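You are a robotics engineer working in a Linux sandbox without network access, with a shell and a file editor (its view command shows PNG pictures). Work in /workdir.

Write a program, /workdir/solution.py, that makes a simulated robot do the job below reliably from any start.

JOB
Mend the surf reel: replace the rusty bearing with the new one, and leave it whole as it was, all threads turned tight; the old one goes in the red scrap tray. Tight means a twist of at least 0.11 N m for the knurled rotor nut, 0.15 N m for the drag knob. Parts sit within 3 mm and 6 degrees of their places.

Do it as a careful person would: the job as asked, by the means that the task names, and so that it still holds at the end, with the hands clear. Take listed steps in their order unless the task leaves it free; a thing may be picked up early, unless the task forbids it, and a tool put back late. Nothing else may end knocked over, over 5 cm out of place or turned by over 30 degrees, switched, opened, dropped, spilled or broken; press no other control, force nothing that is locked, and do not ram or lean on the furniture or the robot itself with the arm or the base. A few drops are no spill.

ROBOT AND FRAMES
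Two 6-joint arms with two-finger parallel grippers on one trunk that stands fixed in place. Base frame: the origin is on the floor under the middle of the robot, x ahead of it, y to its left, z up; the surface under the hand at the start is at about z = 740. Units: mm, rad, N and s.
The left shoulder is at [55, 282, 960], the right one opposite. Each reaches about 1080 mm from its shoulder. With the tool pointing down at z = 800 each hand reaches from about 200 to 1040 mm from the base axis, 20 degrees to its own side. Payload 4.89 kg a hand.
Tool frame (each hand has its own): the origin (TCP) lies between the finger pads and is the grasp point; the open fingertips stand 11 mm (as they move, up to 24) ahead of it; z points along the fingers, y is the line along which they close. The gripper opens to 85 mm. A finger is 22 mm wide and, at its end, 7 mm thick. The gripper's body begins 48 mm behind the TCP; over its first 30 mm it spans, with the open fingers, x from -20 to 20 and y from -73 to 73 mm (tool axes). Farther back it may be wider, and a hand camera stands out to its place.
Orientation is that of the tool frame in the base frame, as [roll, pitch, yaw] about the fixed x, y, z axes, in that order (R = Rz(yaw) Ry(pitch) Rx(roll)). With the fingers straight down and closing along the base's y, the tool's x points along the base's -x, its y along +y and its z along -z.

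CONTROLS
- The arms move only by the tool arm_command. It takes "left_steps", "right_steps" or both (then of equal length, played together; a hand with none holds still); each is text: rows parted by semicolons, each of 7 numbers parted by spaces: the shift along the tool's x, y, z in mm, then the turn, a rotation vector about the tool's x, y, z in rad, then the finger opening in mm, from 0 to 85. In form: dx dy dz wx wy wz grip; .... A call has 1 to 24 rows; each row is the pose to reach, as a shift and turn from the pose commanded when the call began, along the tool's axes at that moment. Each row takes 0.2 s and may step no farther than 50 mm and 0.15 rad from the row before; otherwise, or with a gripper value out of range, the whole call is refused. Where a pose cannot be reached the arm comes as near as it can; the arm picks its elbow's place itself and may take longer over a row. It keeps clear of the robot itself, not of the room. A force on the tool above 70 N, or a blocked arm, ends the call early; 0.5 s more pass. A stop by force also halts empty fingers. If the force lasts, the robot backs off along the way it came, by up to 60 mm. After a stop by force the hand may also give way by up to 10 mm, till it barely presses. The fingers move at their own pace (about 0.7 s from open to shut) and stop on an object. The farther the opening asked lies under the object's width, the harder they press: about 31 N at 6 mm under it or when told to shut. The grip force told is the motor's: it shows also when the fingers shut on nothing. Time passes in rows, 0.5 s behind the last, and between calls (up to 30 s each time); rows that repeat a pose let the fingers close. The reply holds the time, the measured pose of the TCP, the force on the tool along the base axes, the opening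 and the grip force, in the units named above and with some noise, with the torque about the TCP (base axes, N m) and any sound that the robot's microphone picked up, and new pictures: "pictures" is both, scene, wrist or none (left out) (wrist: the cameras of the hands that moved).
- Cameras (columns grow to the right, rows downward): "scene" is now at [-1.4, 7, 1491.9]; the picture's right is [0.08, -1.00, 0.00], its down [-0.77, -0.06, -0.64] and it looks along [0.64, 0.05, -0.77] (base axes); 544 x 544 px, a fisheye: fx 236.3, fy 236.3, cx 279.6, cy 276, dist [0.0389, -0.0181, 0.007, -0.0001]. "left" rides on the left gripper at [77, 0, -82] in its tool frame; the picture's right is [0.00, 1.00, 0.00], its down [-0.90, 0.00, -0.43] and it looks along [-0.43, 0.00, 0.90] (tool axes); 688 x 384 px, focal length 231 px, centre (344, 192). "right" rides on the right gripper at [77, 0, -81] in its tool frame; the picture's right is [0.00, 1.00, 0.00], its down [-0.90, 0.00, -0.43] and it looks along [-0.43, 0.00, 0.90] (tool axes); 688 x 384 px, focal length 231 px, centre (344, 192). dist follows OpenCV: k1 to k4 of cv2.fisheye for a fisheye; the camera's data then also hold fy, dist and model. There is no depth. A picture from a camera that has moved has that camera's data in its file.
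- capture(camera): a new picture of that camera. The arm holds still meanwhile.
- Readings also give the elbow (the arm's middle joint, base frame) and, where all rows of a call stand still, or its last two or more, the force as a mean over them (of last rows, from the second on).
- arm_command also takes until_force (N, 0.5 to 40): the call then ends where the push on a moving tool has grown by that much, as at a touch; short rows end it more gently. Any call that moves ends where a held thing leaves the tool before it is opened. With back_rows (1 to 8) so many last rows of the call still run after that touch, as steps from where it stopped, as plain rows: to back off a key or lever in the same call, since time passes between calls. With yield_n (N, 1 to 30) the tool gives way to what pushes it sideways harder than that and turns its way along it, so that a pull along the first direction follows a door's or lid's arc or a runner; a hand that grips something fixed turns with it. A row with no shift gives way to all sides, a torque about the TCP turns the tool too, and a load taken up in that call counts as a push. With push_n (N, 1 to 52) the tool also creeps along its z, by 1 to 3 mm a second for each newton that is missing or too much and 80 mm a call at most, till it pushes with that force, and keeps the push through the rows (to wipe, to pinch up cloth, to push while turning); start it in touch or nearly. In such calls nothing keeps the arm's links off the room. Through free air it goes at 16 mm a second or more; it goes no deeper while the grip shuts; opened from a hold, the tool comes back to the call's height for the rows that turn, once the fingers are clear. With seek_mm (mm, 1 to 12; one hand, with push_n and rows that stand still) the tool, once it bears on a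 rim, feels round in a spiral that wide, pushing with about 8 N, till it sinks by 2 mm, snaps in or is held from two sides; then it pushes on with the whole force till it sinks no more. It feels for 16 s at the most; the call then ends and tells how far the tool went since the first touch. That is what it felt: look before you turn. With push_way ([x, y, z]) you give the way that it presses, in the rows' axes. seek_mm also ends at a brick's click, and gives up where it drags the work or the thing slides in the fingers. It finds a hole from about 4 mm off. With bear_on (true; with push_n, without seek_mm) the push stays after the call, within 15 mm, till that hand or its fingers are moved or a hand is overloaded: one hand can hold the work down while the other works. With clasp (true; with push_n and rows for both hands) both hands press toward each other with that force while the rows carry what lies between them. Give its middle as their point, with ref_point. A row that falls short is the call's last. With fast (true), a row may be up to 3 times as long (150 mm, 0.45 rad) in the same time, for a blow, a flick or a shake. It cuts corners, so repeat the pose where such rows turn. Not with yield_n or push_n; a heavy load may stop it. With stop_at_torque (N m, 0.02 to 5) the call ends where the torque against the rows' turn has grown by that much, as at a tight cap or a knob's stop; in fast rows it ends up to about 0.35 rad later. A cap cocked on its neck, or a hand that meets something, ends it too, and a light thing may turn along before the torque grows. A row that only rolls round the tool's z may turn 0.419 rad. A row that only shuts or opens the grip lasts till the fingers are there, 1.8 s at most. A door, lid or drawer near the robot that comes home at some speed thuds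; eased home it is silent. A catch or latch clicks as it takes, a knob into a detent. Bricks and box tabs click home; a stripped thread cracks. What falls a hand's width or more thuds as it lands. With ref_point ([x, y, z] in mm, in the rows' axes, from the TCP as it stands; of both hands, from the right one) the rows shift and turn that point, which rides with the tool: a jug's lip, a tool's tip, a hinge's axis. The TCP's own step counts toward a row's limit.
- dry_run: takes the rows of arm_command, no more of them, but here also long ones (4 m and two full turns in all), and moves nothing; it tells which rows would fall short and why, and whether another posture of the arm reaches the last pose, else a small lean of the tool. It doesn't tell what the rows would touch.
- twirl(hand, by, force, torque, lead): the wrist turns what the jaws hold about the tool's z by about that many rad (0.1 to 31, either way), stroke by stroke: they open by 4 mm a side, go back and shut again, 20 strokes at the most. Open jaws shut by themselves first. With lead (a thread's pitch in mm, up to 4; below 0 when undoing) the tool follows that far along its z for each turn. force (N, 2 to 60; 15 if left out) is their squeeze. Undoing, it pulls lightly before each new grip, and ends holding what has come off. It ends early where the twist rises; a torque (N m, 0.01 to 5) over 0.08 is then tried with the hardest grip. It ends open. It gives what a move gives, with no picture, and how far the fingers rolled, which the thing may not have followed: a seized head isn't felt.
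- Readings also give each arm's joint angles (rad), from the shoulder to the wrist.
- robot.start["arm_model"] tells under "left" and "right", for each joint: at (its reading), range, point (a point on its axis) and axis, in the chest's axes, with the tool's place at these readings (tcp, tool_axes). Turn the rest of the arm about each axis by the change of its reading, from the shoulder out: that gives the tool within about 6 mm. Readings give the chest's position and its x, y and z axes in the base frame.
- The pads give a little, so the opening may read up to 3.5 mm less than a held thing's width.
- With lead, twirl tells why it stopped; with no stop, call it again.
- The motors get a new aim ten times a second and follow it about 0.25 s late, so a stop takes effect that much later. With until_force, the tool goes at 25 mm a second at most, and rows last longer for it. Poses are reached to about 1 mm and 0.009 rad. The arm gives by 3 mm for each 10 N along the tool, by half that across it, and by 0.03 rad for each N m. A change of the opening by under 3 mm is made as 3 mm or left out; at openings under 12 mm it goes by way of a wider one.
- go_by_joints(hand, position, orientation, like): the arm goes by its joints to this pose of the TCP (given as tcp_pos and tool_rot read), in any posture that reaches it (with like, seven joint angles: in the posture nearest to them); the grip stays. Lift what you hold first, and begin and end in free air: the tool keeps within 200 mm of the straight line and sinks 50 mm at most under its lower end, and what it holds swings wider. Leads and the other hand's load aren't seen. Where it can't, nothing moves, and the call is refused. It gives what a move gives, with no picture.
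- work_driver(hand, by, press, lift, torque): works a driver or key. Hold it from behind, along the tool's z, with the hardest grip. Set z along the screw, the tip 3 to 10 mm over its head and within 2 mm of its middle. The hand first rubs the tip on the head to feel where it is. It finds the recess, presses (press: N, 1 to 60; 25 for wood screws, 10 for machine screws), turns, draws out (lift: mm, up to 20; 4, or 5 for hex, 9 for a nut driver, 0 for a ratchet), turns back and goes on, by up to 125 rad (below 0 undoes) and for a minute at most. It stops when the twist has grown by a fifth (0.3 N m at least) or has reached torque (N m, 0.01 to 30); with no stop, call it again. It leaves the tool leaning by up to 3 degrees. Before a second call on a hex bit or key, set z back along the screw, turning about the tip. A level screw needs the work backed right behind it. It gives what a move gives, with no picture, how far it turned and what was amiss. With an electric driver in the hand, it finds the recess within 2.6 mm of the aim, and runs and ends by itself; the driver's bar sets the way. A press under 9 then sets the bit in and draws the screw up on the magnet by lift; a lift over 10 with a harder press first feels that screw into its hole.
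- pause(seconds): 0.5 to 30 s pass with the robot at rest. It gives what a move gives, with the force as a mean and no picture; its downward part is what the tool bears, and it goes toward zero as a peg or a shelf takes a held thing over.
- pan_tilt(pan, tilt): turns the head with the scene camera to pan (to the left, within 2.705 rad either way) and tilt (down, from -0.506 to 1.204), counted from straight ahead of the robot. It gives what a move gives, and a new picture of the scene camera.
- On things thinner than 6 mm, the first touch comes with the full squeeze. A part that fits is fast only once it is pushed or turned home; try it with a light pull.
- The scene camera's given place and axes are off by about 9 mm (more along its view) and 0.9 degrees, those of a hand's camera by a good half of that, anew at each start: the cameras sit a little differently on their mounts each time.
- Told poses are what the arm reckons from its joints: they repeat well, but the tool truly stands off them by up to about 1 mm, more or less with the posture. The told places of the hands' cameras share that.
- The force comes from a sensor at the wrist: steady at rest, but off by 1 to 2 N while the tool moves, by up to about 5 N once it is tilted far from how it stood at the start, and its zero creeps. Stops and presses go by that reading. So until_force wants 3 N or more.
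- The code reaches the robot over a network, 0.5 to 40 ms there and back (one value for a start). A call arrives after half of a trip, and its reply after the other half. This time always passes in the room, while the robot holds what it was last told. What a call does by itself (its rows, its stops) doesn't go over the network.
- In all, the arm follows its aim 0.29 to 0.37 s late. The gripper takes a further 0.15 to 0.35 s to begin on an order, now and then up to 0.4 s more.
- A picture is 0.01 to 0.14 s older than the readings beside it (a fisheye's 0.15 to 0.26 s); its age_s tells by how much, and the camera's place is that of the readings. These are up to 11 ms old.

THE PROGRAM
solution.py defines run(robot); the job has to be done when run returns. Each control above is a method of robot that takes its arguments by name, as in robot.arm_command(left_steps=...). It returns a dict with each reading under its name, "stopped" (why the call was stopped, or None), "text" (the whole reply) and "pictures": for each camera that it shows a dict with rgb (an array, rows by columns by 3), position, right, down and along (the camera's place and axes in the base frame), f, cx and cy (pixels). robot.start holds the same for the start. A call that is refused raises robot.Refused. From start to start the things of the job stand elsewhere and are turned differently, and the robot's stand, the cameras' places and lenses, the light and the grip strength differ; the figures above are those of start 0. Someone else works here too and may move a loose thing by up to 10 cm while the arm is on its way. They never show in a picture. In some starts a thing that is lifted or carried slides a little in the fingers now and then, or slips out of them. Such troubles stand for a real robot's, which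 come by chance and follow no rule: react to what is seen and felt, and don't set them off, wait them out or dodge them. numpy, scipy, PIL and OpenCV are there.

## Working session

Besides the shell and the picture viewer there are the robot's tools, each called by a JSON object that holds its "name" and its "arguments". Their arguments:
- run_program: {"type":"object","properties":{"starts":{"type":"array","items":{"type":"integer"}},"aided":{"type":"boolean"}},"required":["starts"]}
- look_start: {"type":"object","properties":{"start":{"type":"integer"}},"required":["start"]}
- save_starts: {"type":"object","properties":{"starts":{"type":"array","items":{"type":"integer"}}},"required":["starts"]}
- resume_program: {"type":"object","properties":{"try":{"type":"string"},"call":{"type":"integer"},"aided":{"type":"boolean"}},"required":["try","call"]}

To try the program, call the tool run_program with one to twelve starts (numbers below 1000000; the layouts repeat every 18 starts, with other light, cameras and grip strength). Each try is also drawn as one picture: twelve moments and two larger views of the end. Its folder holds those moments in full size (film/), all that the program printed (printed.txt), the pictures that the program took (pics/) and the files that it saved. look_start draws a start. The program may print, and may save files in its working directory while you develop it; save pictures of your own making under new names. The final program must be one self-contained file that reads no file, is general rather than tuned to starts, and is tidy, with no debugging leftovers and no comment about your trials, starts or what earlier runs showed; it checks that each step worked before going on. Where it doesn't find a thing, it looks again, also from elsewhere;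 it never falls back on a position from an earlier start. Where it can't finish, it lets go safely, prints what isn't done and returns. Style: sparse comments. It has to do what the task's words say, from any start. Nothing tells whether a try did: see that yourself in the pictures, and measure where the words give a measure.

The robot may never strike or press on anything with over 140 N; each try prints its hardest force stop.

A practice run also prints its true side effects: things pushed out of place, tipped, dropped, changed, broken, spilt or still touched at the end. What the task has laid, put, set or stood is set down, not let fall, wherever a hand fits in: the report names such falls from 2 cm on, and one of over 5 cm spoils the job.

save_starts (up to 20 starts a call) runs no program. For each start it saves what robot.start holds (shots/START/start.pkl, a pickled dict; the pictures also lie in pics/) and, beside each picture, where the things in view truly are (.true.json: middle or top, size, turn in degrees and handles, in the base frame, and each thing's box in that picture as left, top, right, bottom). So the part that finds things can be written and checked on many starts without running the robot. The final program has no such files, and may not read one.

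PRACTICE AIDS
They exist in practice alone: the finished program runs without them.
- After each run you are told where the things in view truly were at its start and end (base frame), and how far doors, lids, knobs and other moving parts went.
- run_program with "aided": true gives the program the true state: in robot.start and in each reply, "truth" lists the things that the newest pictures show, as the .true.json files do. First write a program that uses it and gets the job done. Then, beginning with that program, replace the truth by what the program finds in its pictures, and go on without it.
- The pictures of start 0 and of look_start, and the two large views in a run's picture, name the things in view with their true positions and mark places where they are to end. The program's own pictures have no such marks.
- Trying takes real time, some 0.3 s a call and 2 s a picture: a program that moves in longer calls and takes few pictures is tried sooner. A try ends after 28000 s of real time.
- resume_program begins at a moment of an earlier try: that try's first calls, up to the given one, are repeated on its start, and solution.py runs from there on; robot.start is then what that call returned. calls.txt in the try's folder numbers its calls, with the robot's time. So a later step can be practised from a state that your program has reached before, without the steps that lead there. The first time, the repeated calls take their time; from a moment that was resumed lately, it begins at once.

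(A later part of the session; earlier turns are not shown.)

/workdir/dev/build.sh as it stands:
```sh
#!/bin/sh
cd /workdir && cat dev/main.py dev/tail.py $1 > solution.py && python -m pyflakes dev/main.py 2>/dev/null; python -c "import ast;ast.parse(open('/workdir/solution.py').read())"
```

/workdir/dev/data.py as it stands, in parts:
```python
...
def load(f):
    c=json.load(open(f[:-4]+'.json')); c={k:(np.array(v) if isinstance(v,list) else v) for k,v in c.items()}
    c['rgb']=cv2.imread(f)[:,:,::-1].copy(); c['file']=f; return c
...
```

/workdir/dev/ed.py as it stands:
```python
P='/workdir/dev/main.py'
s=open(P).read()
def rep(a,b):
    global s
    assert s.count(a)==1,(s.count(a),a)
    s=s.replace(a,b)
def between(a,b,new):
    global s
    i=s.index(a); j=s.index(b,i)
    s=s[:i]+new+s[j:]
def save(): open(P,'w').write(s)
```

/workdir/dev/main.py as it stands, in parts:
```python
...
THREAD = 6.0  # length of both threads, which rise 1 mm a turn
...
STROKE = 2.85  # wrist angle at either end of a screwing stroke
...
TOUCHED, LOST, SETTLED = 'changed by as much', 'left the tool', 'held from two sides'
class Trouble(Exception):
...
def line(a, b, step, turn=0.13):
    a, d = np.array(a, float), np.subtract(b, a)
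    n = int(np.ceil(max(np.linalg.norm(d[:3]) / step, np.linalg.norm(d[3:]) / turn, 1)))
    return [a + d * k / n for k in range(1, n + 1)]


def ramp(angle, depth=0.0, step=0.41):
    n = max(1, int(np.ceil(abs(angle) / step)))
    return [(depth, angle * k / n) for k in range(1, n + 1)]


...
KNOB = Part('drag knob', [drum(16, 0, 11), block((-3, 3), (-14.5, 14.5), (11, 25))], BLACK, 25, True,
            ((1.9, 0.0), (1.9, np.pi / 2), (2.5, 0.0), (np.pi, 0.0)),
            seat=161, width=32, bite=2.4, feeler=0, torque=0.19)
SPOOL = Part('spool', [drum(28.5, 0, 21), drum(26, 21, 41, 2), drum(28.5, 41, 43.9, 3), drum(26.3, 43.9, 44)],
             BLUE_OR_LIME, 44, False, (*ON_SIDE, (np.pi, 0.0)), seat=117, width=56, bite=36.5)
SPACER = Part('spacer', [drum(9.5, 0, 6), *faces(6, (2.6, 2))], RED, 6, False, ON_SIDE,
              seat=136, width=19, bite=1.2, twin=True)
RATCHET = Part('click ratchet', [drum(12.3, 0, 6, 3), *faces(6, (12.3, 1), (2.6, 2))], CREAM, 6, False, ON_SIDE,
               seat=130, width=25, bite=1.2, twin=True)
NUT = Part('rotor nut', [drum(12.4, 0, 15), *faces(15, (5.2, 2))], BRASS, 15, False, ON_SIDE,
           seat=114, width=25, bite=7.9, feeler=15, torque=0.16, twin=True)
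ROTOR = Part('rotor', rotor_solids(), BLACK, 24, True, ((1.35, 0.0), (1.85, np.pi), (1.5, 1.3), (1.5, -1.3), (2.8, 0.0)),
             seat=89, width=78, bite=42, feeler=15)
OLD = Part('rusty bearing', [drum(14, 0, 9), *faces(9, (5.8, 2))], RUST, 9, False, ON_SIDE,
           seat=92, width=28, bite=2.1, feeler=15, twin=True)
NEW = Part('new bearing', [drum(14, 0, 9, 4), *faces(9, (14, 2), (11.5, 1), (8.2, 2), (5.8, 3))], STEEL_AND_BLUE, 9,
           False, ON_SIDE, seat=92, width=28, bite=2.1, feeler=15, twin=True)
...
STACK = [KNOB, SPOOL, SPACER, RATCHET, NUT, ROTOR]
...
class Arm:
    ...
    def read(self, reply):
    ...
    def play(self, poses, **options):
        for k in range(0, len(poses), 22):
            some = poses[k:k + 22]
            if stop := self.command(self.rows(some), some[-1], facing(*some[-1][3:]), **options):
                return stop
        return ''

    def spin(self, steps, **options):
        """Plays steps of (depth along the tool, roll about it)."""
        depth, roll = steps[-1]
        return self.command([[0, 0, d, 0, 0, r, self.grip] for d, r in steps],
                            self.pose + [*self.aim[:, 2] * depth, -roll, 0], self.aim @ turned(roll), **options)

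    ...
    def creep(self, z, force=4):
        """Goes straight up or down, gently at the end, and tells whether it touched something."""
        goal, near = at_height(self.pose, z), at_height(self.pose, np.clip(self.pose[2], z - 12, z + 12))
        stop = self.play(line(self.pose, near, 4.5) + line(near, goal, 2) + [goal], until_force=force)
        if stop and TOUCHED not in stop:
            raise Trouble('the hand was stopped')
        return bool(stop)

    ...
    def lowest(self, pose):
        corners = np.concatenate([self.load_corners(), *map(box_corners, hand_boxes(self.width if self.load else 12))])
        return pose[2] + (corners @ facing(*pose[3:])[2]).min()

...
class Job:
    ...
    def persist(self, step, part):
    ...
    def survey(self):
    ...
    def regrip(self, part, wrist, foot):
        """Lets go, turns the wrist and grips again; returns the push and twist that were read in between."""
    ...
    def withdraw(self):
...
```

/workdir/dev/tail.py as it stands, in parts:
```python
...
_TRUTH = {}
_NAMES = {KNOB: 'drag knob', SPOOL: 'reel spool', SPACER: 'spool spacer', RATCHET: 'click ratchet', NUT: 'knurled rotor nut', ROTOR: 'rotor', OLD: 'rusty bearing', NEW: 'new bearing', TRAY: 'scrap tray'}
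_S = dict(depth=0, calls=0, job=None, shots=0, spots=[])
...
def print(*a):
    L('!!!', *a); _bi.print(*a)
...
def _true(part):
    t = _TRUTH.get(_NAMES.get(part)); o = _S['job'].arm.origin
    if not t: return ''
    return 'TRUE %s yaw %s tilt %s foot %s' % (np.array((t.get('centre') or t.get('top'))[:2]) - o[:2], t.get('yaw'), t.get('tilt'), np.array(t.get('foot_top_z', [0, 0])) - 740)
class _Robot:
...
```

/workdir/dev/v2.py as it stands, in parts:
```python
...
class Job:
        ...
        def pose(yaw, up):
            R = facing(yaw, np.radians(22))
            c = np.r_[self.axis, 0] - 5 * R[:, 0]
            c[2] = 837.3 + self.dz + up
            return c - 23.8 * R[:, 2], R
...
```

```bash
cd /workdir && for f in runs/019_start{1,10,12,5}/log.txt runs/020_start{1,5,11,12,15,20}/log.txt; do echo "== $f"; grep -n -i -B1 -A2 'lost\|left the tool' $f | cut -c1-200 | head -9; done
```

```text
== runs/019_start1/log.txt
29-gripped t 276.8 [592.2 -99.  901.4] F [ 0.   0.7 -0.6] Tz 0.0 w 24.8 gf 37.6 j -2.852   ([592.0, -100.0, 878.0], 27.0, 0, [870.0, 885.0])
30:END Dropped() t 283.5 [ 460.5 -255.6  949. ] F [0.3 0.3 0.2] Tz 0.0 w 14.8 gf 0.0 j 0.068 LOST thud 
31-{'new bearing': ([516.0, -63.0, 744.0], -121.0, 0), 'rotor': ([600.0, -100.0, 866.0], -90.0, 0), 'reel spool': ([591.0, -314.0, 762.0], -89.0, 0), 'drag knob': ([682.0, -299.0, 752.0], -147.0, 0), 
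== runs/019_start10/log.txt
41-pull 37.0 t 354.9 [ 588.6 -100.2  892.9] F [ -1.3   1.4 -11.8] Tz -0.15 w 28.1 gf 42.3 j 0.363   ([592.0, -100.0, 870.0], -90.0, 1, [865.0, 874.0])
42:END Dropped() t 356.1 [588.  -99.9 922.3] F [0.8 0.4 0. ] Tz -0.05 w 16.3 gf 0.0 j 0.354 LOST  
43-{'new bearing': ([495.0, -51.0, 744.0], 170.0, 0), 'rotor': ([469.0, -170.0, 777.0], -90.0, 0), 'reel spool': ([592.0, -315.0, 762.0], -89.0, 0), 'drag knob': ([683.0, -300.0, 752.0], -147.0, 0), '
== runs/019_start12/log.txt
40-pull 37.0 t 347.4 [ 588.5 -100.1  893.2] F [-1.6  0.8 -9.6] Tz -0.07 w 28.0 gf 35.8 j 0.361   ([592.0, -100.0, 870.0], -89.0, 0, [865.0, 875.0])
41:END Dropped() t 348.4 [ 587.5 -100.1  923.9] F [ 0.5 -0.7  1.2] Tz 0.02 w 16.5 gf 0.1 j 0.358 LOST  
42-{'new bearing': ([537.0, 9.0, 744.0], -140.0, 0), 'rotor': ([469.0, -170.0, 777.0], -90.0, 0), 'reel spool': ([591.0, -315.0, 762.0], -89.0, 0), 'drag knob': ([682.0, -300.0, 752.0], -146.0, 0), 'r
== runs/019_start5/log.txt
43-picked t 373.4 [503.2  32.9 765.9] F [-0.66  0.06  0.11] Tz 0.0 w 28.1 gf 39.9 j 0.581   ([503.0, 33.0, 745.0], -65.0, 0, [740.0, 749.0])
44:END Dropped() t 374.7 [503.1  32.8 849.8] F [-0.7  0.5 -1.1] Tz 0.0 w 15.5 gf 0.0 j 0.581 LOST  
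45-{'new bearing': ([504.0, 34.0, 744.0], -85.0, 0), 'rotor': ([518.0, -170.0, 777.0], -90.0, 0), 'reel spool': ([643.0, -315.0, 762.0], -89.0, 0), 'drag knob': ([733.0, -300.0, 752.0], -145.0, 0), 'r
== runs/020_start1/log.txt
57-on top t 542.9 [592.2 -98.  864.9] F [-7.9 -1.3 33.8] Tz -0.01 w 13.6 gf 1.3 j 0.328   ([592.0, -100.0, 836.0], -105.0, 0, [832.0, 841.0])
58:DROP t 545.4 [591.8 -98.8 905.1] F [-0.6  0.3 -0.1] Tz -0.01 w 31.2 gf 0.1 j 0.326 LOST  ([592.0, -100.0, 836.0], -105.0, 0, [832.0, 841.0])
59-LIES t 551.5 [ 591.6  -99.1 1029.8] F [-0.6  0.1 -0.1] Tz -0.01 w 85.2 gf 0.0 j 0.326   ([592.0, -100.0, 836.0], -105.0, 0, [832.0, 841.0])
60-FLY t 554.3 [591.8 -99.  862.8] F [-1.8 -0.2  0.9] Tz -0.01 w 70.4 gf 0.0 j -0.963 hand): the force on the tool passed its limit at 70 N (the readings are from after the stop); the command  
== runs/020_start5/log.txt
34-gripped t 309.1 [ 642.7 -100.4  884.8] F [-0.15  0.63  0.9 ] Tz 0.01 w 78.1 gf 39.7 j 0.304   ([650.0, -101.0, 866.0], -90.0, 0, [829.0, 903.0])
35:DROP t 314.4 [ 510.2 -170.   973.2] F [ 0.2  1.1 -0.4] Tz 0.0 w 65.9 gf 0.2 j 0.25 LOST thud ([501.0, -180.0, 785.0], -85.0, 15, [737.0, 834.0])
36-LIES t 319.5 [ 510.3 -169.7 1030. ] F [-0.7 -0.1 -0.8] Tz -0.01 w 85.1 gf 0.1 j 0.241   ([499.0, -165.0, 777.0], -73.0, 0, [740.0, 814.0])
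37-old t 329.1 [ 637.6 -100.1  858.6] F [-0.84 -0.19 -0.34] Tz 0.08 w 28.1 gf 40.1 j 0.328   ([642.0, -100.0, 837.0], -90.0, 0, [832.0, 841.0])
--
51-TRIAL 0 off [-0.44  0.61] at [-0.3  0.9] z0 887.9 sank 10.8 end [0.  0.3] foot [851.0, 860.0] tilt 0 F [-2.4 -3.9  9. ] 
52:DROP t 474.4 [532.1 -10.3 878.3] F [-1.1 -0.4 -1.4] Tz -0.01 w 16.3 gf 0.0 j 0.504 LOST  ([527.0, -25.0, 754.0], -19.0, 90, [735.0, 773.0])
53-LIES t 480.3 [ 532.   -10.  1029.8] F [-0.3  0.2 -1.7] Tz -0.02 w 85.1 gf 0.0 j 0.506   ([527.0, -25.0, 754.0], -19.0, 90, [735.0, 773.0])
54-END Failed('tilted') t 480.3 [ 532.   -10.  1029.8] F [-0.3  0.2 -1.7] Tz -0.02 w 85.1 gf 0.0 j 0.506   
== runs/020_start11/log.txt
60-on top t 546.0 [ 692.1 -199.6  864.9] F [-7.9 -0.7 33.3] Tz 0.01 w 15.6 gf 0.5 j 0.133   ([692.0, -200.0, 836.0], 166.0, 0, [832.0, 841.0])
61:DROP t 548.5 [ 691.9 -200.2  901.4] F [-0.3 -0.5  0.5] Tz 0.01 w 30.8 gf 0.0 j 0.133 LOST  ([692.0, -200.0, 836.0], 166.0, 0, [832.0, 841.0])
62-LIES t 554.3 [ 691.9 -200.1 1029.8] F [-0.5 -0.7  0.2] Tz 0.0 w 85.2 gf 0.0 j 0.133   ([692.0, -200.0, 836.0], 166.0, 0, [832.0, 841.0])
63-FLY t 557.7 [ 694.5 -199.   862.7] F [-3.2  0.   3.7] Tz -0.02 w 70.0 gf 0.0 j -1.379 hand): the force on the tool passed its limit at 84 N (the readings are from after the stop); the command  
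== runs/020_start12/log.txt
58-on top t 533.7 [592.4 -99.6 865.2] F [-7.8 -3.  33.8] Tz -0.01 w 12.3 gf 1.8 j 0.326   ([592.0, -100.0, 836.0], -45.0, 0, [832.0, 841.0])
59:DROP t 536.0 [ 592.  -100.   897.1] F [ 0.2  0.8 -0.2] Tz -0.01 w 30.8 gf 0.0 j 0.326 LOST  ([592.0, -100.0, 836.0], -45.0, 0, [832.0, 841.0])
60-LIES t 541.6 [ 591.9 -100.3 1029.9] F [ 0.2  0.8 -0.2] Tz -0.03 w 85.1 gf 0.0 j 0.326   ([592.0, -100.0, 836.0], -45.0, 0, [832.0, 841.0])
61-FLY t 544.2 [596.8 -99.  863. ] F [-0.9  0.6  5.9] Tz -0.03 w 70.3 gf 0.1 j 0.325 and): the force on the tool passed its limit at 133 N (the readings are from after the stop); the command  
== runs/020_start15/log.txt
60-on top t 550.7 [642.5 -49.7 864.8] F [-9.  -2.3 36.2] Tz 0.02 w 15.7 gf 1.3 j 0.375   ([642.0, -50.0, 836.0], 45.0, 0, [832.0, 841.0])
61:DROP t 553.3 [642.1 -50.7 903.2] F [ 0.1  0.3 -0.1] Tz 0.0 w 30.4 gf 0.0 j 0.374 LOST  ([642.0, -50.0, 836.0], 45.0, 0, [832.0, 841.0])
62-LIES t 559.3 [ 642.2  -50.6 1030.1] F [-0.6  0.1 -0.5] Tz -0.01 w 84.7 gf 0.1 j 0.374   ([642.0, -50.0, 836.0], 45.0, 0, [832.0, 841.0])
63-FLY t 562.2 [641.6 -50.3 862.6] F [-1.9  0.1  1.5] Tz 0.01 w 69.9 gf 0.1 j 1.644 hand): the force on the tool passed its limit at 70 N (the readings are from after the stop); the command  
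== runs/020_start20/log.txt
13-gripped t 123.4 [ 592.  -150.   942.8] F [-0.1  0.2 -0.6] Tz -0.01 w 31.6 gf 37.8 j -2.85   ([592.0, -150.0, 929.0], 36.0, 0, [917.0, 942.0])
14:DROP t 129.4 [ 674.8 -334.   953.4] F [-0.4  0.2 -0.3] Tz -0.01 w 22.0 gf 0.1 j -0.084 LOST thud ([803.0, -604.0, 759.0], -86.0, 25, [739.0, 779.0])
15-LIES t 135.1 [ 674.9 -334.2 1029.7] F [-0.2  0.2 -0.4] Tz -0.03 w 85.2 gf 0.0 j -0.084   ([809.0, -594.0, 752.0], 137.0, 0, [740.0, 765.0])
16-gripped t 142.6 [ 592.1 -149.7  912.7] F [0.06 0.03 0.26] Tz 0.0 w 55.6 gf 43.5 j 0.248   ([592.0, -150.0, 879.0], -89.0, 0, [857.0, 901.0])
--
62-picked t 567.9 [ 460.4 -219.3  796.4] F [ 0.32 -0.3   0.68] Tz 0.01 w 78.0 gf 43.8 j 0.161   ([468.0, -219.0, 777.0], -90.0, 0, [740.0, 814.0])
63:DROP t 569.7 [ 459.5 -219.3  931.5] F [-0.2 -0.4 -0.6] Tz -0.04 w 66.0 gf 0.1 j 0.161 LOST  ([528.0, -217.0, 765.0], -90.0, 77, [720.0, 811.0])
64-LIES t 575.2 [ 459.4 -219.2 1030.1] F [ 0.3 -0.6 -0.8] Tz -0.03 w 84.8 gf 0.1 j 0.161   ([528.0, -213.0, 765.0], -90.0, 77, [714.0, 815.0])
65-END Failed('tilted') t 575.2 [ 459.4 -219.2 1030.1] F [ 0.3 -0.6 -0.8] Tz -0.03 w 84.8 gf 0.1 j 0.161   
```

```bash
cd /workdir && cp dev/main.py dev/main_030.py && python - <<'E'
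import sys; sys.path.insert(0,'dev')
import ed
ed.rep("""        stop = self.play(line(self.pose, near, 4.5) + line(near, goal, 2) + [goal], until_force=force)
        if stop and TOUCHED not in stop:
            raise Trouble('the hand was stopped')
        return bool(stop)
""","""        stop = self.play(line(self.pose, near, 4.5) + line(near, goal, 2) + [goal], until_force=force)
        return bool(stop) or abs(self.place[2] - z) > 2.5
""")
ed.rep("seat=117, width=56, bite=36.5)","seat=117, width=56, bite=36.5, feeler=30)")
ed.rep("found = arm.creep(part.seat + reach - 3)","found = arm.creep(part.seat + reach - 5)")
ed.between("        for _ in range(10):\n            idle, _ = self.regrip(part, STROKE, foot)","        raise Trouble('it did not come loose')",
"""        for _ in range(14):
            # The last strokes are short, so that the hand comes away facing as it will set the part down.
            turn = STROKE * (2 if foot < part.seat + THREAD - 1 else 1)
            idle, _ = self.regrip(part, STROKE, foot)
            if arm.spin([(-1.2, 0), *ramp(-turn, -1.2), *[(-3, -turn)] * 3]):
                raise Trouble('it would not turn')
            if arm.push - idle > -2.5 and not arm.creep(arm.pose[2] + 8, force=6):
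                return
            foot = min(foot + turn / 2 / np.pi, part.seat + THREAD)
""")
ed.rep("cost = np.linalg.norm(places - [-30, -140], axis=1)","cost = np.linalg.norm(places - [10, -120], axis=1)")
ed.save()
E
cat > dev/drops.py <<'E'

# ======================= drop practice
import os as _os, re as _re
_D = dict(part=None, at=None, left=0, n=0, way=0.0)
_plain = _Robot.__getattr__
def _getattr(self, name):
    call = _plain(self, name)
    if name != 'arm_command': return call
    def command(**kw):
        arm = _S['job'].arm
        if 'right_steps' not in kw or arm.load is None or arm.load is not _D['part'] or not _D['left'] or 'push_n' in kw: return call(**kw)
        rows = np.array([[float(v) for v in r.split()] for r in kw['right_steps'].split(';')])
        at = arm.pose[:3] + rows[:, :3] @ arm.aim.T
        foot = at[:, 2] + arm.lowest(arm.pose) - arm.pose[2]
        r = np.linalg.norm(at[:, :2], axis=1)
        free = np.where(r < 3, foot > _D['clear'], foot > 35)
        steps = np.linalg.norm(np.diff(np.r_[[arm.pose[:3]], at], axis=0), axis=1)
        way = _D['way'] + np.cumsum(free * (steps * np.where(r < 45, 2.0, 1.0) + 3))
        if way[-1] < _D['at']:
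            _D['way'] = way[-1]; return call(**kw)
        k = int(np.argmax(way >= _D['at']))
        rows = np.r_[rows, rows[-1:], rows[-1:]][:k + 2]
        rows[k:, 6] = min(85, arm.width + 9)
        call(**{**arm.steps(rows[:24]), **{a: b for a, b in kw.items() if a != 'right_steps'}})
        call(**arm.steps([[0] * 6 + [min(85, arm.width + 9)]]))
        reply = call(**arm.steps([[0] * 6 + [arm.grip]] * 2))
        _D['left'] -= 1; _D['n'] += 1; _D['way'] = 0; _D['at'] = _D['rng'].uniform(0, 400) if _D['left'] else 0
        self.pause(seconds=2)
        _TRUTH.pop(_NAMES[arm.load], None)
        self.capture(camera='scene'); self.capture(camera='right')
        print('DROP %d call %d at %s foot %.0f ->' % (_D['n'], _S['calls'], at[k, :2].round(), foot[k]), _true(arm.load))
        return {**reply, 'stopped': LOST}
    return command
_Robot.__getattr__ = _getattr
def _drill(robot):
    number = int(_re.findall(r'\d+', _os.getcwd())[-1]) if _DRILL is None else 0
    job = Job(robot); job.survey()
    rng = _D['rng'] = np.random.default_rng(int(abs(robot.start['right_tcp_pos'][0] * 10 + robot.start['left_tcp_pos'][1] * 1000)))
    order = [*STACK, OLD]
    part = _PICK(rng, job)
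    _bi.print('DRILL', part.name)
    try:
        for other in order[:order.index(part)] if part is not NEW else STACK:
            job.persist(job.take_off, other)
        if part is NEW: job.persist(job.scrap, OLD)
        _D.update(part=part, clear={KNOB: 168, SPOOL: 143, ROTOR: 146}.get(part, 168))
        steps = [job.take_off, job.put_on] * 3 if part not in (OLD, NEW) else [job.scrap] if part is OLD else [job.put_on]
        for step in steps:
            _D.update(left=3 if part in (OLD, NEW) else 1 + (step == job.put_on), way=0, at=rng.uniform(0, 400))
            job.persist(step, part)
        _bi.print('DRILL done')
    except job.failures as trouble:
        _bi.print('DRILL failed', trouble)
    _D['left'] = 0
    job.withdraw()
_run = _drill
_DRILL = 0
def _PICK(rng, job):
    with open('/workdir/dev/queue.txt') as f: names = f.read().split()
    return globals()[names[0]]
E
echo; cat runs/030_start105/calls.txt | head -3; python - <<'E'
import pickle,glob
f=sorted(glob.glob('/workdir/shots/*/start.pkl'))[0]
d=pickle.load(open(f,'rb')); print(list(d.keys()))
E
```

```text
1 2.7 s arm_command
2 4.8 s arm_command
3 4.9 s capture
['stopped', 'text', 't', 'left_tcp_pos', 'left_tool_rot', 'left_ft_force', 'left_torque', 'left_gripper_width', 'left_grasp_force', 'left_joint angles', 'left_elbow', 'right_tcp_pos', 'right_tool_rot', 'right_ft_force', 'right_torque', 'right_gripper_width', 'right_grasp_force', 'right_joint angles', 'right_elbow', 'chest position', 'chest axes', 'head pan, tilt', 'pictures', 'arm_model']
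```

```bash
cd /workdir && python - <<'E'
s=open('dev/drops.py').read()
s=s.replace("    number = int(_re.findall(r'\\d+', _os.getcwd())[-1]) if _DRILL is None else 0\n","").replace("import os as _os, re as _re\n","")
s=s[:s.index("_DRILL = 0")]+"_CHOICE = KNOB, SPOOL, SPACER, RATCHET, NUT, ROTOR, OLD, NEW\n"
s=s.replace("part = _PICK(rng, job)","part = _CHOICE[rng.integers(len(_CHOICE))]")
open('dev/drops.py','w').write(s)
E
sh dev/build.sh dev/drops.py
```

```text
(no output)
```

{"name": "run_program", "arguments": {"starts": [0,1,2,3,4,5,6,7,8,9,10,11], "aided": true}}

```text
start 0: the program ran to its end; ended at 539 s after 325 calls; force stops 0; side effects: none; picture: runs/032_start0/film.png
truly, at the start (base frame, mm): new bearing middle [533.0, 24.0, 744.0], turned 53.0 degrees; rotor middle [600.0, -100.0, 866.0], turned -90.0 degrees; reel spool middle [592.0, -100.0, 879.0], turned -90.0 degrees; drag knob middle [592.0, -100.0, 913.0], turned -90.0 degrees; red scrap tray top [622.0, 140.0, 744.0], turned -90.0 degrees; scrap tray middle [622.0, 140.0, 752.0], turned -90.0 degrees; leaflet middle [800.0, 24.0, 883.0], turned -87.0 degrees
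truly, at the end (base frame, mm): new bearing middle [533.0, 24.0, 744.0], turned 53.0 degrees; rotor middle [600.0, -100.0, 866.0], turned -90.0 degrees; click ratchet middle [620.0, -153.0, 743.0], turned 156.0 degrees; spool spacer middle [561.0, -279.0, 743.0], turned -89.0 degrees; reel spool middle [517.0, -190.0, 762.0], turned -89.0 degrees; knurled rotor nut middle [592.0, -100.0, 862.0], turned -90.0 degrees; drag knob middle [609.0, -219.0, 752.0], turned 16.0 degrees; red scrap tray top [622.0, 140.0, 744.0], turned -90.0 degrees; leaflet middle [800.0, 24.0, 883.0], turned -87.0 degrees; scrap tray middle [622.0, 140.0, 752.0], turned -90.0 degrees
DRILL click ratchet
DROP 1 call 123 at [  75. -195.] foot 149 -> TRUE [  74.94 -175.92] yaw -72.0 tilt 0 foot [0. 6.]
click ratchet: it slipped out of the fingers
DROP 2 call 149 at [  76. -175.] foot 182 -> TRUE [  48.94 -157.92] yaw -41.0 tilt 0 foot [0. 6.]
click ratchet: it slipped out of the fingers
DROP 3 call 174 at [ 0. -0.] foot 182 -> TRUE [  19.94 -238.92] yaw 163.0 tilt 0 foot [0. 6.]
click ratchet: it slipped out of the fingers
DROP 4 call 223 at [ 0. -0.] foot 182 -> TRUE [-1.06 -0.92] yaw 142.0 tilt 0 foot [130. 136.]
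click ratchet: it slipped out of the fingers
DROP 5 call 259 at [ 30. -60.] foot 182 -> TRUE [ 26.94 -53.92] yaw 156.0 tilt 0 foot [0. 6.]
click ratchet: it slipped out of the fingers
click ratchet: the fingers did not get round it
click ratchet: the fingers did not get round it
click ratchet: the fingers did not get round it
click ratchet: the fingers did not get round it
click ratchet: the fingers did not get round it
click ratchet: the fingers did not get round it
DRILL failed gave up on the click ratchet

start 1: the program ran to its end; ended at 362 s after 229 calls; force stops 0; side effects: none; picture: runs/032_start1/film.png
truly, at the start (base frame, mm): new bearing middle [516.0, -63.0, 744.0], turned -121.0 degrees; rotor middle [600.0, -100.0, 866.0], turned -90.0 degrees; reel spool middle [592.0, -100.0, 879.0], turned -90.0 degrees; drag knob middle [592.0, -100.0, 913.0], turned -90.0 degrees; red scrap tray top [546.0, 137.0, 744.0], turned 74.0 degrees; scrap tray middle [546.0, 137.0, 752.0], turned 74.0 degrees
truly, at the end (base frame, mm): new bearing middle [516.0, -63.0, 744.0], turned -121.0 degrees; rotor middle [600.0, -100.0, 866.0], turned -90.0 degrees; reel spool middle [592.0, -100.0, 879.0], turned -89.0 degrees; drag knob middle [610.0, -101.0, 917.0], turned 161.0 degrees; red scrap tray top [546.0, 137.0, 744.0], turned 74.0 degrees; leaflet middle [802.0, 24.0, 883.0], turned -87.0 degrees; scrap tray middle [546.0, 137.0, 752.0], turned 74.0 degrees
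DRILL drag knob
DROP 1 call 78 at [0. 0.] foot 170 -> TRUE [ 0.6  -0.28] yaw 36.0 tilt 0 foot [167. 192.]
drag knob: it slipped out of the fingers
DROP 2 call 121 at [  15. -121.] foot 182 -> TRUE [  -9.4  -113.28] yaw -132.0 tilt 0 foot [ 0. 25.]
drag knob: it slipped out of the fingers
DROP 3 call 148 at [ -5. -57.] foot 182 -> TRUE [ -77.4  -221.28] yaw -119.0 tilt 133 foot [-9. 31.]
drag knob: it slipped out of the fingers
drag knob: the fingers did not close on it
drag knob: the fingers did not close on it
drag knob: the fingers did not close on it
drag knob: the fingers did not close on it
drag knob: the fingers did not close on it
DRILL failed gave up on the drag knob

start 2: the program ran to its end; ended at 416 s after 275 calls; force stops 0; side effects: none; picture: runs/032_start2/film.png
truly, at the start (base frame, mm): new bearing middle [554.0, 133.0, 744.0], turned 131.0 degrees; rotor middle [600.0, -150.0, 866.0], turned -90.0 degrees; reel spool middle [592.0, -150.0, 879.0], turned -90.0 degrees; drag knob middle [592.0, -150.0, 913.0], turned -90.0 degrees; red scrap tray top [625.0, -20.0, 744.0], turned 20.0 degrees
truly, at the end (base frame, mm): new bearing middle [554.0, 133.0, 744.0], turned 131.0 degrees; rotor middle [600.0, -150.0, 866.0], turned -90.0 degrees; reel spool middle [748.0, -339.0, 768.0], turned -144.0 degrees; drag knob middle [703.0, -269.0, 752.0], turned 167.0 degrees; red scrap tray top [625.0, -20.0, 744.0], turned 20.0 degrees; leaflet middle [806.0, -35.0, 883.0], turned -86.0 degrees; scrap tray middle [625.0, -20.0, 752.0], turned 20.0 degrees
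DRILL spool
DROP 1 call 94 at [ 0. -0.] foot 160 -> TRUE [0.35 0.2 ] yaw -87.0 tilt 0 foot [117. 161.]
spool: it slipped out of the fingers
DROP 2 call 127 at [-74. -91.] foot 53 -> TRUE [-81.65 -92.8 ] yaw -78.0 tilt 0 foot [ 0. 44.]
spool: it slipped out of the fingers
DROP 3 call 150 at [-82. -93.] foot 182 -> TRUE [ -65.65 -124.8 ] yaw 0.0 tilt 0 foot [ 0. 44.]
spool: it slipped out of the fingers
DROP 4 call 191 at [  15. -120.] foot 149 -> TRUE [ 160.35 -192.8 ] yaw 140.0 tilt 180 foot [ 0. 44.]
spool: it slipped out of the fingers
DROP 5 call 219 at [ 157. -200.] foot 148 -> TRUE [ 156.35 -188.8 ] yaw -144.0 tilt 91 foot [-9. 66.]
spool: it slipped out of the fingers
spool: the fingers did not get round it
spool: the fingers did not get round it
spool: the fingers did not get round it
spool: the fingers did not get round it
spool: the fingers did not get round it
spool: the fingers did not get round it
DRILL failed gave up on the spool

start 3: the program ran to its end; ended at 578 s after 301 calls; force stops 0; side effects: none; picture: runs/032_start3/film.png
truly, at the start (base frame, mm): new bearing middle [698.0, 196.0, 744.0], turned -127.0 degrees; rotor middle [700.0, -100.0, 866.0], turned -90.0 degrees; reel spool middle [692.0, -100.0, 879.0], turned -90.0 degrees; drag knob middle [692.0, -100.0, 913.0], turned -90.0 degrees; red scrap tray top [687.0, 86.0, 744.0], turned 150.0 degrees; locking peg middle [505.0, 508.0, 750.0], turned 0.0 degrees; locking peg middle [605.0, 508.0, 750.0], turned 0.0 degrees; scrap tray middle [687.0, 86.0, 752.0], turned 150.0 degrees; wing nut middle [420.0, 508.0, 750.0], turned 0.0 degrees
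truly, at the end (base frame, mm): new bearing middle [698.0, 196.0, 744.0], turned -127.0 degrees; rotor middle [759.0, -369.0, 777.0], turned -90.0 degrees; click ratchet middle [617.0, -159.0, 743.0], turned -35.0 degrees; spool spacer middle [768.0, -263.0, 743.0], turned -87.0 degrees; reel spool middle [617.0, -249.0, 762.0], turned -89.0 degrees; knurled rotor nut middle [663.0, -324.0, 747.0], turned 13.0 degrees; drag knob middle [707.0, -219.0, 752.0], turned 21.0 degrees; rusty bearing middle [688.0, 87.0, 748.0], turned -48.0 degrees; red scrap tray top [687.0, 86.0, 744.0], turned 150.0 degrees; scrap tray middle [687.0, 86.0, 752.0], turned 150.0 degrees; leaflet middle [916.0, 5.0, 883.0], turned -90.0 degrees
DRILL rusty bearing
DROP 1 call 209 at [-4. -1.] foot 110 -> TRUE [-0.14 -1.1 ] yaw -79.0 tilt 0 foot [106. 115.]
rusty bearing: it slipped out of the fingers
DROP 2 call 237 at [-4. -1.] foot 120 -> TRUE [-0.14 -1.1 ] yaw -59.0 tilt 0 foot [114. 124.]
rusty bearing: it slipped out of the fingers
DROP 3 call 265 at [-4.  1.] foot 134 -> TRUE [-0.14 -0.1 ] yaw -64.0 tilt 4 foot [123. 134.]
rusty bearing: it slipped out of the fingers
DRILL done

start 4: the program ran to its end; ended at 290 s after 178 calls; force stops 0; side effects: none; picture: runs/032_start4/film.png
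truly, at the start (base frame, mm): new bearing middle [648.0, -294.0, 744.0], turned -57.0 degrees; rotor middle [650.0, -200.0, 866.0], turned -90.0 degrees; reel spool middle [642.0, -200.0, 879.0], turned -90.0 degrees; drag knob middle [642.0, -200.0, 913.0], turned -90.0 degrees; red scrap tray top [670.0, -44.0, 744.0], turned -31.0 degrees
truly, at the end (base frame, mm): new bearing middle [648.0, -294.0, 744.0], turned -57.0 degrees; rotor middle [650.0, -200.0, 866.0], turned -90.0 degrees; click ratchet middle [642.0, -200.0, 873.0], turned -89.0 degrees; spool spacer middle [671.0, -324.0, 749.0], turned -34.0 degrees; reel spool middle [567.0, -335.0, 762.0], turned -89.0 degrees; knurled rotor nut middle [642.0, -200.0, 862.0], turned -90.0 degrees; drag knob middle [701.0, -350.0, 752.0], turned 28.0 degrees; red scrap tray top [670.0, -44.0, 744.0], turned -31.0 degrees; leaflet middle [865.0, -113.0, 883.0], turned -92.0 degrees; scrap tray middle [670.0, -44.0, 752.0], turned -31.0 degrees
DRILL spacer
DROP 1 call 110 at [ -30. -210.] foot 117 -> TRUE [  29.64 -124.43] yaw -34.0 tilt 90 foot [-4. 21.]
spacer: it slipped out of the fingers
spacer: the fingers did not get round it
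spacer: the fingers did not get round it
spacer: the fingers did not get round it
spacer: the fingers did not get round it
spacer: the fingers did not get round it
spacer: the fingers did not get round it
spacer: the fingers did not get round it
DRILL failed gave up on the spacer

start 5: the program ran to its end; ended at 574 s after 301 calls; force stops 0; side effects: none; picture: runs/032_start5/film.png
truly, at the start (base frame, mm): new bearing middle [503.0, 33.0, 744.0], turned -65.0 degrees; rotor middle [650.0, -100.0, 866.0], turned -90.0 degrees; reel spool middle [642.0, -100.0, 879.0], turned -90.0 degrees; drag knob middle [642.0, -100.0, 913.0], turned -90.0 degrees; red scrap tray top [688.0, 44.0, 744.0], turned 120.0 degrees; scrap tray middle [688.0, 44.0, 752.0], turned 120.0 degrees
truly, at the end (base frame, mm): new bearing middle [503.0, 33.0, 744.0], turned -65.0 degrees; rotor middle [650.0, -339.0, 777.0], turned -90.0 degrees; click ratchet middle [567.0, -159.0, 743.0], turned -37.0 degrees; spool spacer middle [717.0, -264.0, 743.0], turned -89.0 degrees; reel spool middle [567.0, -249.0, 762.0], turned -89.0 degrees; knurled rotor nut middle [748.0, -203.0, 747.0], turned 19.0 degrees; drag knob middle [658.0, -219.0, 752.0], turned 21.0 degrees; rusty bearing middle [688.0, 45.0, 748.0], turned -78.0 degrees; red scrap tray top [688.0, 44.0, 744.0], turned 120.0 degrees; leaflet middle [870.0, -9.0, 883.0], turned -91.0 degrees; scrap tray middle [688.0, 44.0, 752.0], turned 120.0 degrees
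DRILL rusty bearing
DROP 1 call 206 at [-4.  1.] foot 95 -> TRUE [ 0.06 -1.17] yaw -86.0 tilt 0 foot [ 93. 102.]
rusty bearing: it slipped out of the fingers
DROP 2 call 234 at [-4. -1.] foot 106 -> TRUE [ 0.06 -1.17] yaw -63.0 tilt 0 foot [103. 112.]
rusty bearing: it slipped out of the fingers
DROP 3 call 264 at [-4.  1.] foot 133 -> TRUE [ 0.06 -0.17] yaw -80.0 tilt 12 foot [117. 133.]
rusty bearing: it slipped out of the fingers
DRILL done

start 6: the program ran to its end; ended at 1100 s after 659 calls; force stops 0; side effects: sr click on the floor; picture: runs/032_start6/film.png
truly, at the start (base frame, mm): new bearing middle [478.0, -41.0, 744.0], turned -110.0 degrees; rotor middle [600.0, -100.0, 866.0], turned -90.0 degrees; reel spool middle [592.0, -100.0, 879.0], turned -90.0 degrees; drag knob middle [592.0, -100.0, 913.0], turned -90.0 degrees; red scrap tray top [487.0, 102.0, 744.0], turned -60.0 degrees
truly, at the end (base frame, mm): new bearing middle [478.0, -41.0, 744.0], turned -110.0 degrees; rotor middle [600.0, -100.0, 866.0], turned -90.0 degrees; spool spacer middle [561.0, -278.0, 743.0], turned -87.0 degrees; reel spool middle [517.0, -189.0, 762.0], turned -89.0 degrees; knurled rotor nut middle [592.0, -100.0, 862.0], turned -90.0 degrees; drag knob middle [629.0, -281.0, 752.0], turned 21.0 degrees; red scrap tray top [487.0, 102.0, 744.0], turned -60.0 degrees; scrap tray middle [487.0, 102.0, 752.0], turned -60.0 degrees; leaflet middle [819.0, -13.0, 883.0], turned -89.0 degrees; locking peg middle [505.0, 508.0, 750.0], turned 0.0 degrees; locking peg middle [405.0, 508.0, 750.0], turned 0.0 degrees
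DRILL click ratchet
DROP 1 call 123 at [  90. -135.] foot 182 -> TRUE [  98.01 -138.25] yaw -88.0 tilt 0 foot [0. 6.]
click ratchet: it slipped out of the fingers
click ratchet: it slipped out of the fingers
DROP 2 call 167 at [ 112. -129.] foot 248 -> TRUE [ 25.01 -86.25] yaw -49.0 tilt 180 foot [0. 6.]
click ratchet: it slipped out of the fingers
DROP 3 call 191 at [ 24. -90.] foot 53 -> 
click ratchet: it slipped out of the fingers
DROP 4 call 251 at [  6. -42.] foot 182 -> TRUE [-162.99   71.75] yaw 126.0 tilt 0 foot [0. 6.]
click ratchet: it slipped out of the fingers
DROP 5 call 314 at [-55.  24.] foot 182 -> TRUE [-60.99  -5.25] yaw 110.0 tilt 0 foot [0. 6.]
click ratchet: it slipped out of the fingers
DROP 6 call 350 at [-66.  -3.] foot 85 -> TRUE [-162.99  -20.25] yaw 150.0 tilt 180 foot [-740. -734.]
click ratchet: it slipped out of the fingers
click ratchet: the click ratchet is nowhere in sight
click ratchet: the click ratchet is nowhere in sight
click ratchet: the click ratchet is nowhere in sight
click ratchet: the click ratchet is nowhere in sight
click ratchet: the click ratchet is nowhere in sight
DRILL failed gave up on the click ratchet

start 7: the program ran to its end; ended at 342 s after 223 calls; force stops 0; side effects: none; picture: runs/032_start7/film.png
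truly, at the start (base frame, mm): new bearing middle [519.0, 97.0, 744.0], turned 99.0 degrees; rotor middle [600.0, -100.0, 866.0], turned -90.0 degrees; reel spool middle [592.0, -100.0, 879.0], turned -90.0 degrees; drag knob middle [592.0, -100.0, 913.0], turned -90.0 degrees; red scrap tray top [640.0, 41.0, 744.0], turned 93.0 degrees
truly, at the end (base frame, mm): new bearing middle [519.0, 97.0, 744.0], turned 99.0 degrees; rotor middle [600.0, -100.0, 866.0], turned -90.0 degrees; reel spool middle [592.0, -100.0, 879.0], turned -126.0 degrees; drag knob middle [598.0, -103.0, 917.0], turned 3.0 degrees; red scrap tray top [640.0, 41.0, 744.0], turned 93.0 degrees; leaflet middle [818.0, 5.0, 883.0], turned -89.0 degrees; scrap tray middle [640.0, 41.0, 752.0], turned 93.0 degrees
DRILL drag knob
DROP 1 call 82 at [  4. -30.] foot 182 -> TRUE [-88.04  13.97] yaw -139.0 tilt 132 foot [-9. 31.]
drag knob: it slipped out of the fingers
drag knob: the fingers did not close on it
drag knob: the fingers did not close on it
drag knob: the fingers did not close on it
drag knob: the fingers did not close on it
drag knob: the fingers did not close on it
DROP 2 call 202 at [0. 0.] foot 173 -> TRUE [-11.04   0.97] yaw -177.0 tilt 112 foot [156. 195.]
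drag knob: it slipped out of the fingers
drag knob: the fingers did not close on it
DRILL failed gave up on the drag knob

start 8: the program ran to its end; ended at 655 s after 359 calls; force stops 0; side effects: none; picture: runs/032_start8/film.png
truly, at the start (base frame, mm): new bearing middle [514.0, 61.0, 744.0], turned -104.0 degrees; rotor middle [600.0, 0.0, 866.0], turned -90.0 degrees; reel spool middle [592.0, 0.0, 879.0], turned -90.0 degrees; drag knob middle [592.0, 0.0, 913.0], turned -90.0 degrees; red scrap tray top [611.0, 202.0, 744.0], turned 175.0 degrees
truly, at the end (base frame, mm): new bearing middle [514.0, 61.0, 744.0], turned -104.0 degrees; rotor middle [599.0, -84.0, 774.0], turned -31.0 degrees; click ratchet middle [682.0, -104.0, 743.0], turned -76.0 degrees; spool spacer middle [562.0, -179.0, 743.0], turned -88.0 degrees; reel spool middle [517.0, -89.0, 762.0], turned -84.0 degrees; knurled rotor nut middle [667.0, -179.0, 747.0], turned 10.0 degrees; drag knob middle [605.0, -119.0, 752.0], turned 15.0 degrees; rusty bearing middle [592.0, 0.0, 837.0], turned -90.0 degrees; red scrap tray top [611.0, 202.0, 744.0], turned 175.0 degrees; leaflet middle [814.0, 91.0, 883.0], turned -92.0 degrees; scrap tray middle [611.0, 202.0, 752.0], turned 175.0 degrees
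DRILL rotor
DROP 1 call 190 at [  15. -135.] foot 182 -> TRUE [  36.19 -166.7 ] yaw -106.0 tilt 0 foot [ 0. 74.]
rotor: it slipped out of the fingers
DROP 2 call 217 at [  5. -33.] foot 182 -> TRUE [ 30.19 -93.7 ] yaw -17.0 tilt 90 foot [-10.  77.]
rotor: it slipped out of the fingers
rotor: the fingers did not close on it
rotor: the fingers did not close on it
rotor: the fingers did not close on it
rotor: the fingers did not close on it
rotor: the fingers did not close on it
rotor: the fingers did not close on it
DRILL failed gave up on the rotor

start 9: the program ran to its end; ended at 603 s after 321 calls; force stops 0; side effects: none; picture: runs/032_start9/film.png
truly, at the start (base frame, mm): new bearing middle [538.0, 54.0, 744.0], turned 146.0 degrees; rotor middle [600.0, -50.0, 866.0], turned -90.0 degrees; reel spool middle [592.0, -50.0, 879.0], turned -90.0 degrees; drag knob middle [592.0, -50.0, 913.0], turned -90.0 degrees; red scrap tray top [622.0, 190.0, 744.0], turned -90.0 degrees; scrap tray middle [622.0, 190.0, 752.0], turned -90.0 degrees; leaflet middle [821.0, 29.0, 883.0], turned -89.0 degrees
truly, at the end (base frame, mm): new bearing middle [592.0, -50.0, 836.0], turned 46.0 degrees; rotor middle [511.0, -306.0, 777.0], turned -90.0 degrees; click ratchet middle [682.0, -186.0, 743.0], turned -89.0 degrees; spool spacer middle [562.0, -231.0, 743.0], turned -89.0 degrees; reel spool middle [517.0, -140.0, 762.0], turned -89.0 degrees; knurled rotor nut middle [666.0, -260.0, 747.0], turned 13.0 degrees; drag knob middle [606.0, -171.0, 752.0], turned 14.0 degrees; rusty bearing middle [625.0, 189.0, 748.0], turned -78.0 degrees; red scrap tray top [622.0, 190.0, 744.0], turned -90.0 degrees; leaflet middle [821.0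, 29.0, 883.0], turned -89.0 degrees; scrap tray middle [622.0, 190.0, 752.0], turned -90.0 degrees
DRILL new bearing
DROP 1 call 239 at [-54. 105.] foot 85 -> TRUE [-48.66 106.87] yaw 154.0 tilt 0 foot [0. 9.]
new bearing: it slipped out of the fingers
DROP 2 call 262 at [-50. 108.] foot 85 -> 
new bearing: it slipped out of the fingers
DROP 3 call 284 at [-103.  106.] foot 42 -> TRUE [-103.66  107.87] yaw 42.0 tilt 180 foot [0. 9.]
new bearing: it slipped out of the fingers
DRILL done

start 10: the program ran to its end; ended at 303 s after 198 calls; force stops 0; side effects: none; picture: runs/032_start10/film.png
truly, at the start (base frame, mm): new bearing middle [495.0, -51.0, 744.0], turned 170.0 degrees; rotor middle [600.0, -100.0, 866.0], turned -90.0 degrees; reel spool middle [592.0, -100.0, 879.0], turned -90.0 degrees; drag knob middle [592.0, -100.0, 913.0], turned -90.0 degrees; red scrap tray top [594.0, 75.0, 744.0], turned -146.0 degrees; scrap tray middle [594.0, 75.0, 752.0], turned -146.0 degrees
truly, at the end (base frame, mm): 
DRILL spool
DROP 1 call 97 at [-75. -90.] foot 85 -> TRUE [-131.98  -87.92] yaw -92.0 tilt 91 foot [-2. 58.]
spool: it slipped out of the fingers
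DROP 2 call 142 at [-73. -97.] foot 118 -> 
spool: it slipped out of the fingers
spool: the fingers did not get round it
spool: the fingers did not get round it
spool: the fingers did not get round it
spool: the fingers did not get round it
spool: the fingers did not get round it
solution.py:1206: RuntimeWarning: invalid value encountered in arccos
  L('spot', len(_S['spots']) - 1, 'pic', view.index, thing.name, r, *['(%s yaw %.0f tilt %.0f m%.2f s%.2f)' % (thing.middle(p)[:2], np.degrees(heading(p[0][:, 0])), np.degrees(np.arccos(min(1, p[0][2, 2]))), m, sh) for p, m, sh in self.fits if m > 0.05], _true(thing))
spool: the fingers did not get round it
DRILL failed gave up on the spool

start 11: the program ran to its end; ended at 810 s after 497 calls; force stops 0; side effects: sr click on the floor; picture: runs/032_start11/film.png
truly, at the start (base frame, mm): new bearing middle [734.0, -36.0, 744.0], turned 158.0 degrees; rotor middle [700.0, -200.0, 866.0], turned -90.0 degrees; reel spool middle [692.0, -200.0, 879.0], turned -90.0 degrees; drag knob middle [692.0, -200.0, 913.0], turned -90.0 degrees; red scrap tray top [616.0, -44.0, 744.0], turned 61.0 degrees
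truly, at the end (base frame, mm): new bearing middle [734.0, -36.0, 744.0], turned 158.0 degrees; rotor middle [700.0, -200.0, 866.0], turned -90.0 degrees; reel spool middle [617.0, -349.0, 762.0], turned -89.0 degrees; knurled rotor nut middle [692.0, -200.0, 862.0], turned -90.0 degrees; drag knob middle [706.0, -318.0, 752.0], turned 27.0 degrees; red scrap tray top [616.0, -44.0, 744.0], turned 61.0 degrees; scrap tray middle [616.0, -44.0, 752.0], turned 61.0 degrees; leaflet middle [919.0, -92.0, 883.0], turned -92.0 degrees; locking peg middle [605.0, 408.0, 750.0], turned 0.0 degrees; locking peg middle [505.0, 408.0, 750.0], turned 0.0 degrees
DRILL click ratchet
DROP 1 call 122 at [-11.  -9.] foot 182 -> TRUE [-112.18   77.98] yaw 138.0 tilt 0 foot [0. 6.]
click ratchet: it slipped out of the fingers
DROP 2 call 159 at [-91.  62.] foot 182 -> 
click ratchet: it slipped out of the fingers
DROP 3 call 184 at [-83. -25.] foot 85 -> TRUE [-637.18 -204.02] yaw 1.0 tilt 90 foot [-745. -712.]
click ratchet: it slipped out of the fingers
click ratchet: the click ratchet is nowhere in sight
click ratchet: the click ratchet is nowhere in sight
click ratchet: the click ratchet is nowhere in sight
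solution.py:1206: RuntimeWarning: invalid value encountered in arccos
  L('spot', len(_S['spots']) - 1, 'pic', view.index, thing.name, r, *['(%s yaw %.0f tilt %.0f m%.2f s%.2f)' % (thing.middle(p)[:2], np.degrees(heading(p[0][:, 0])), np.degrees(np.arccos(min(1, p[0][2, 2]))), m, sh) for p, m, sh in self.fits if m > 0.05], _true(thing))
click ratchet: the click ratchet is nowhere in sight
click ratchet: the click ratchet is nowhere in sight
DRILL failed gave up on the click ratchet
```

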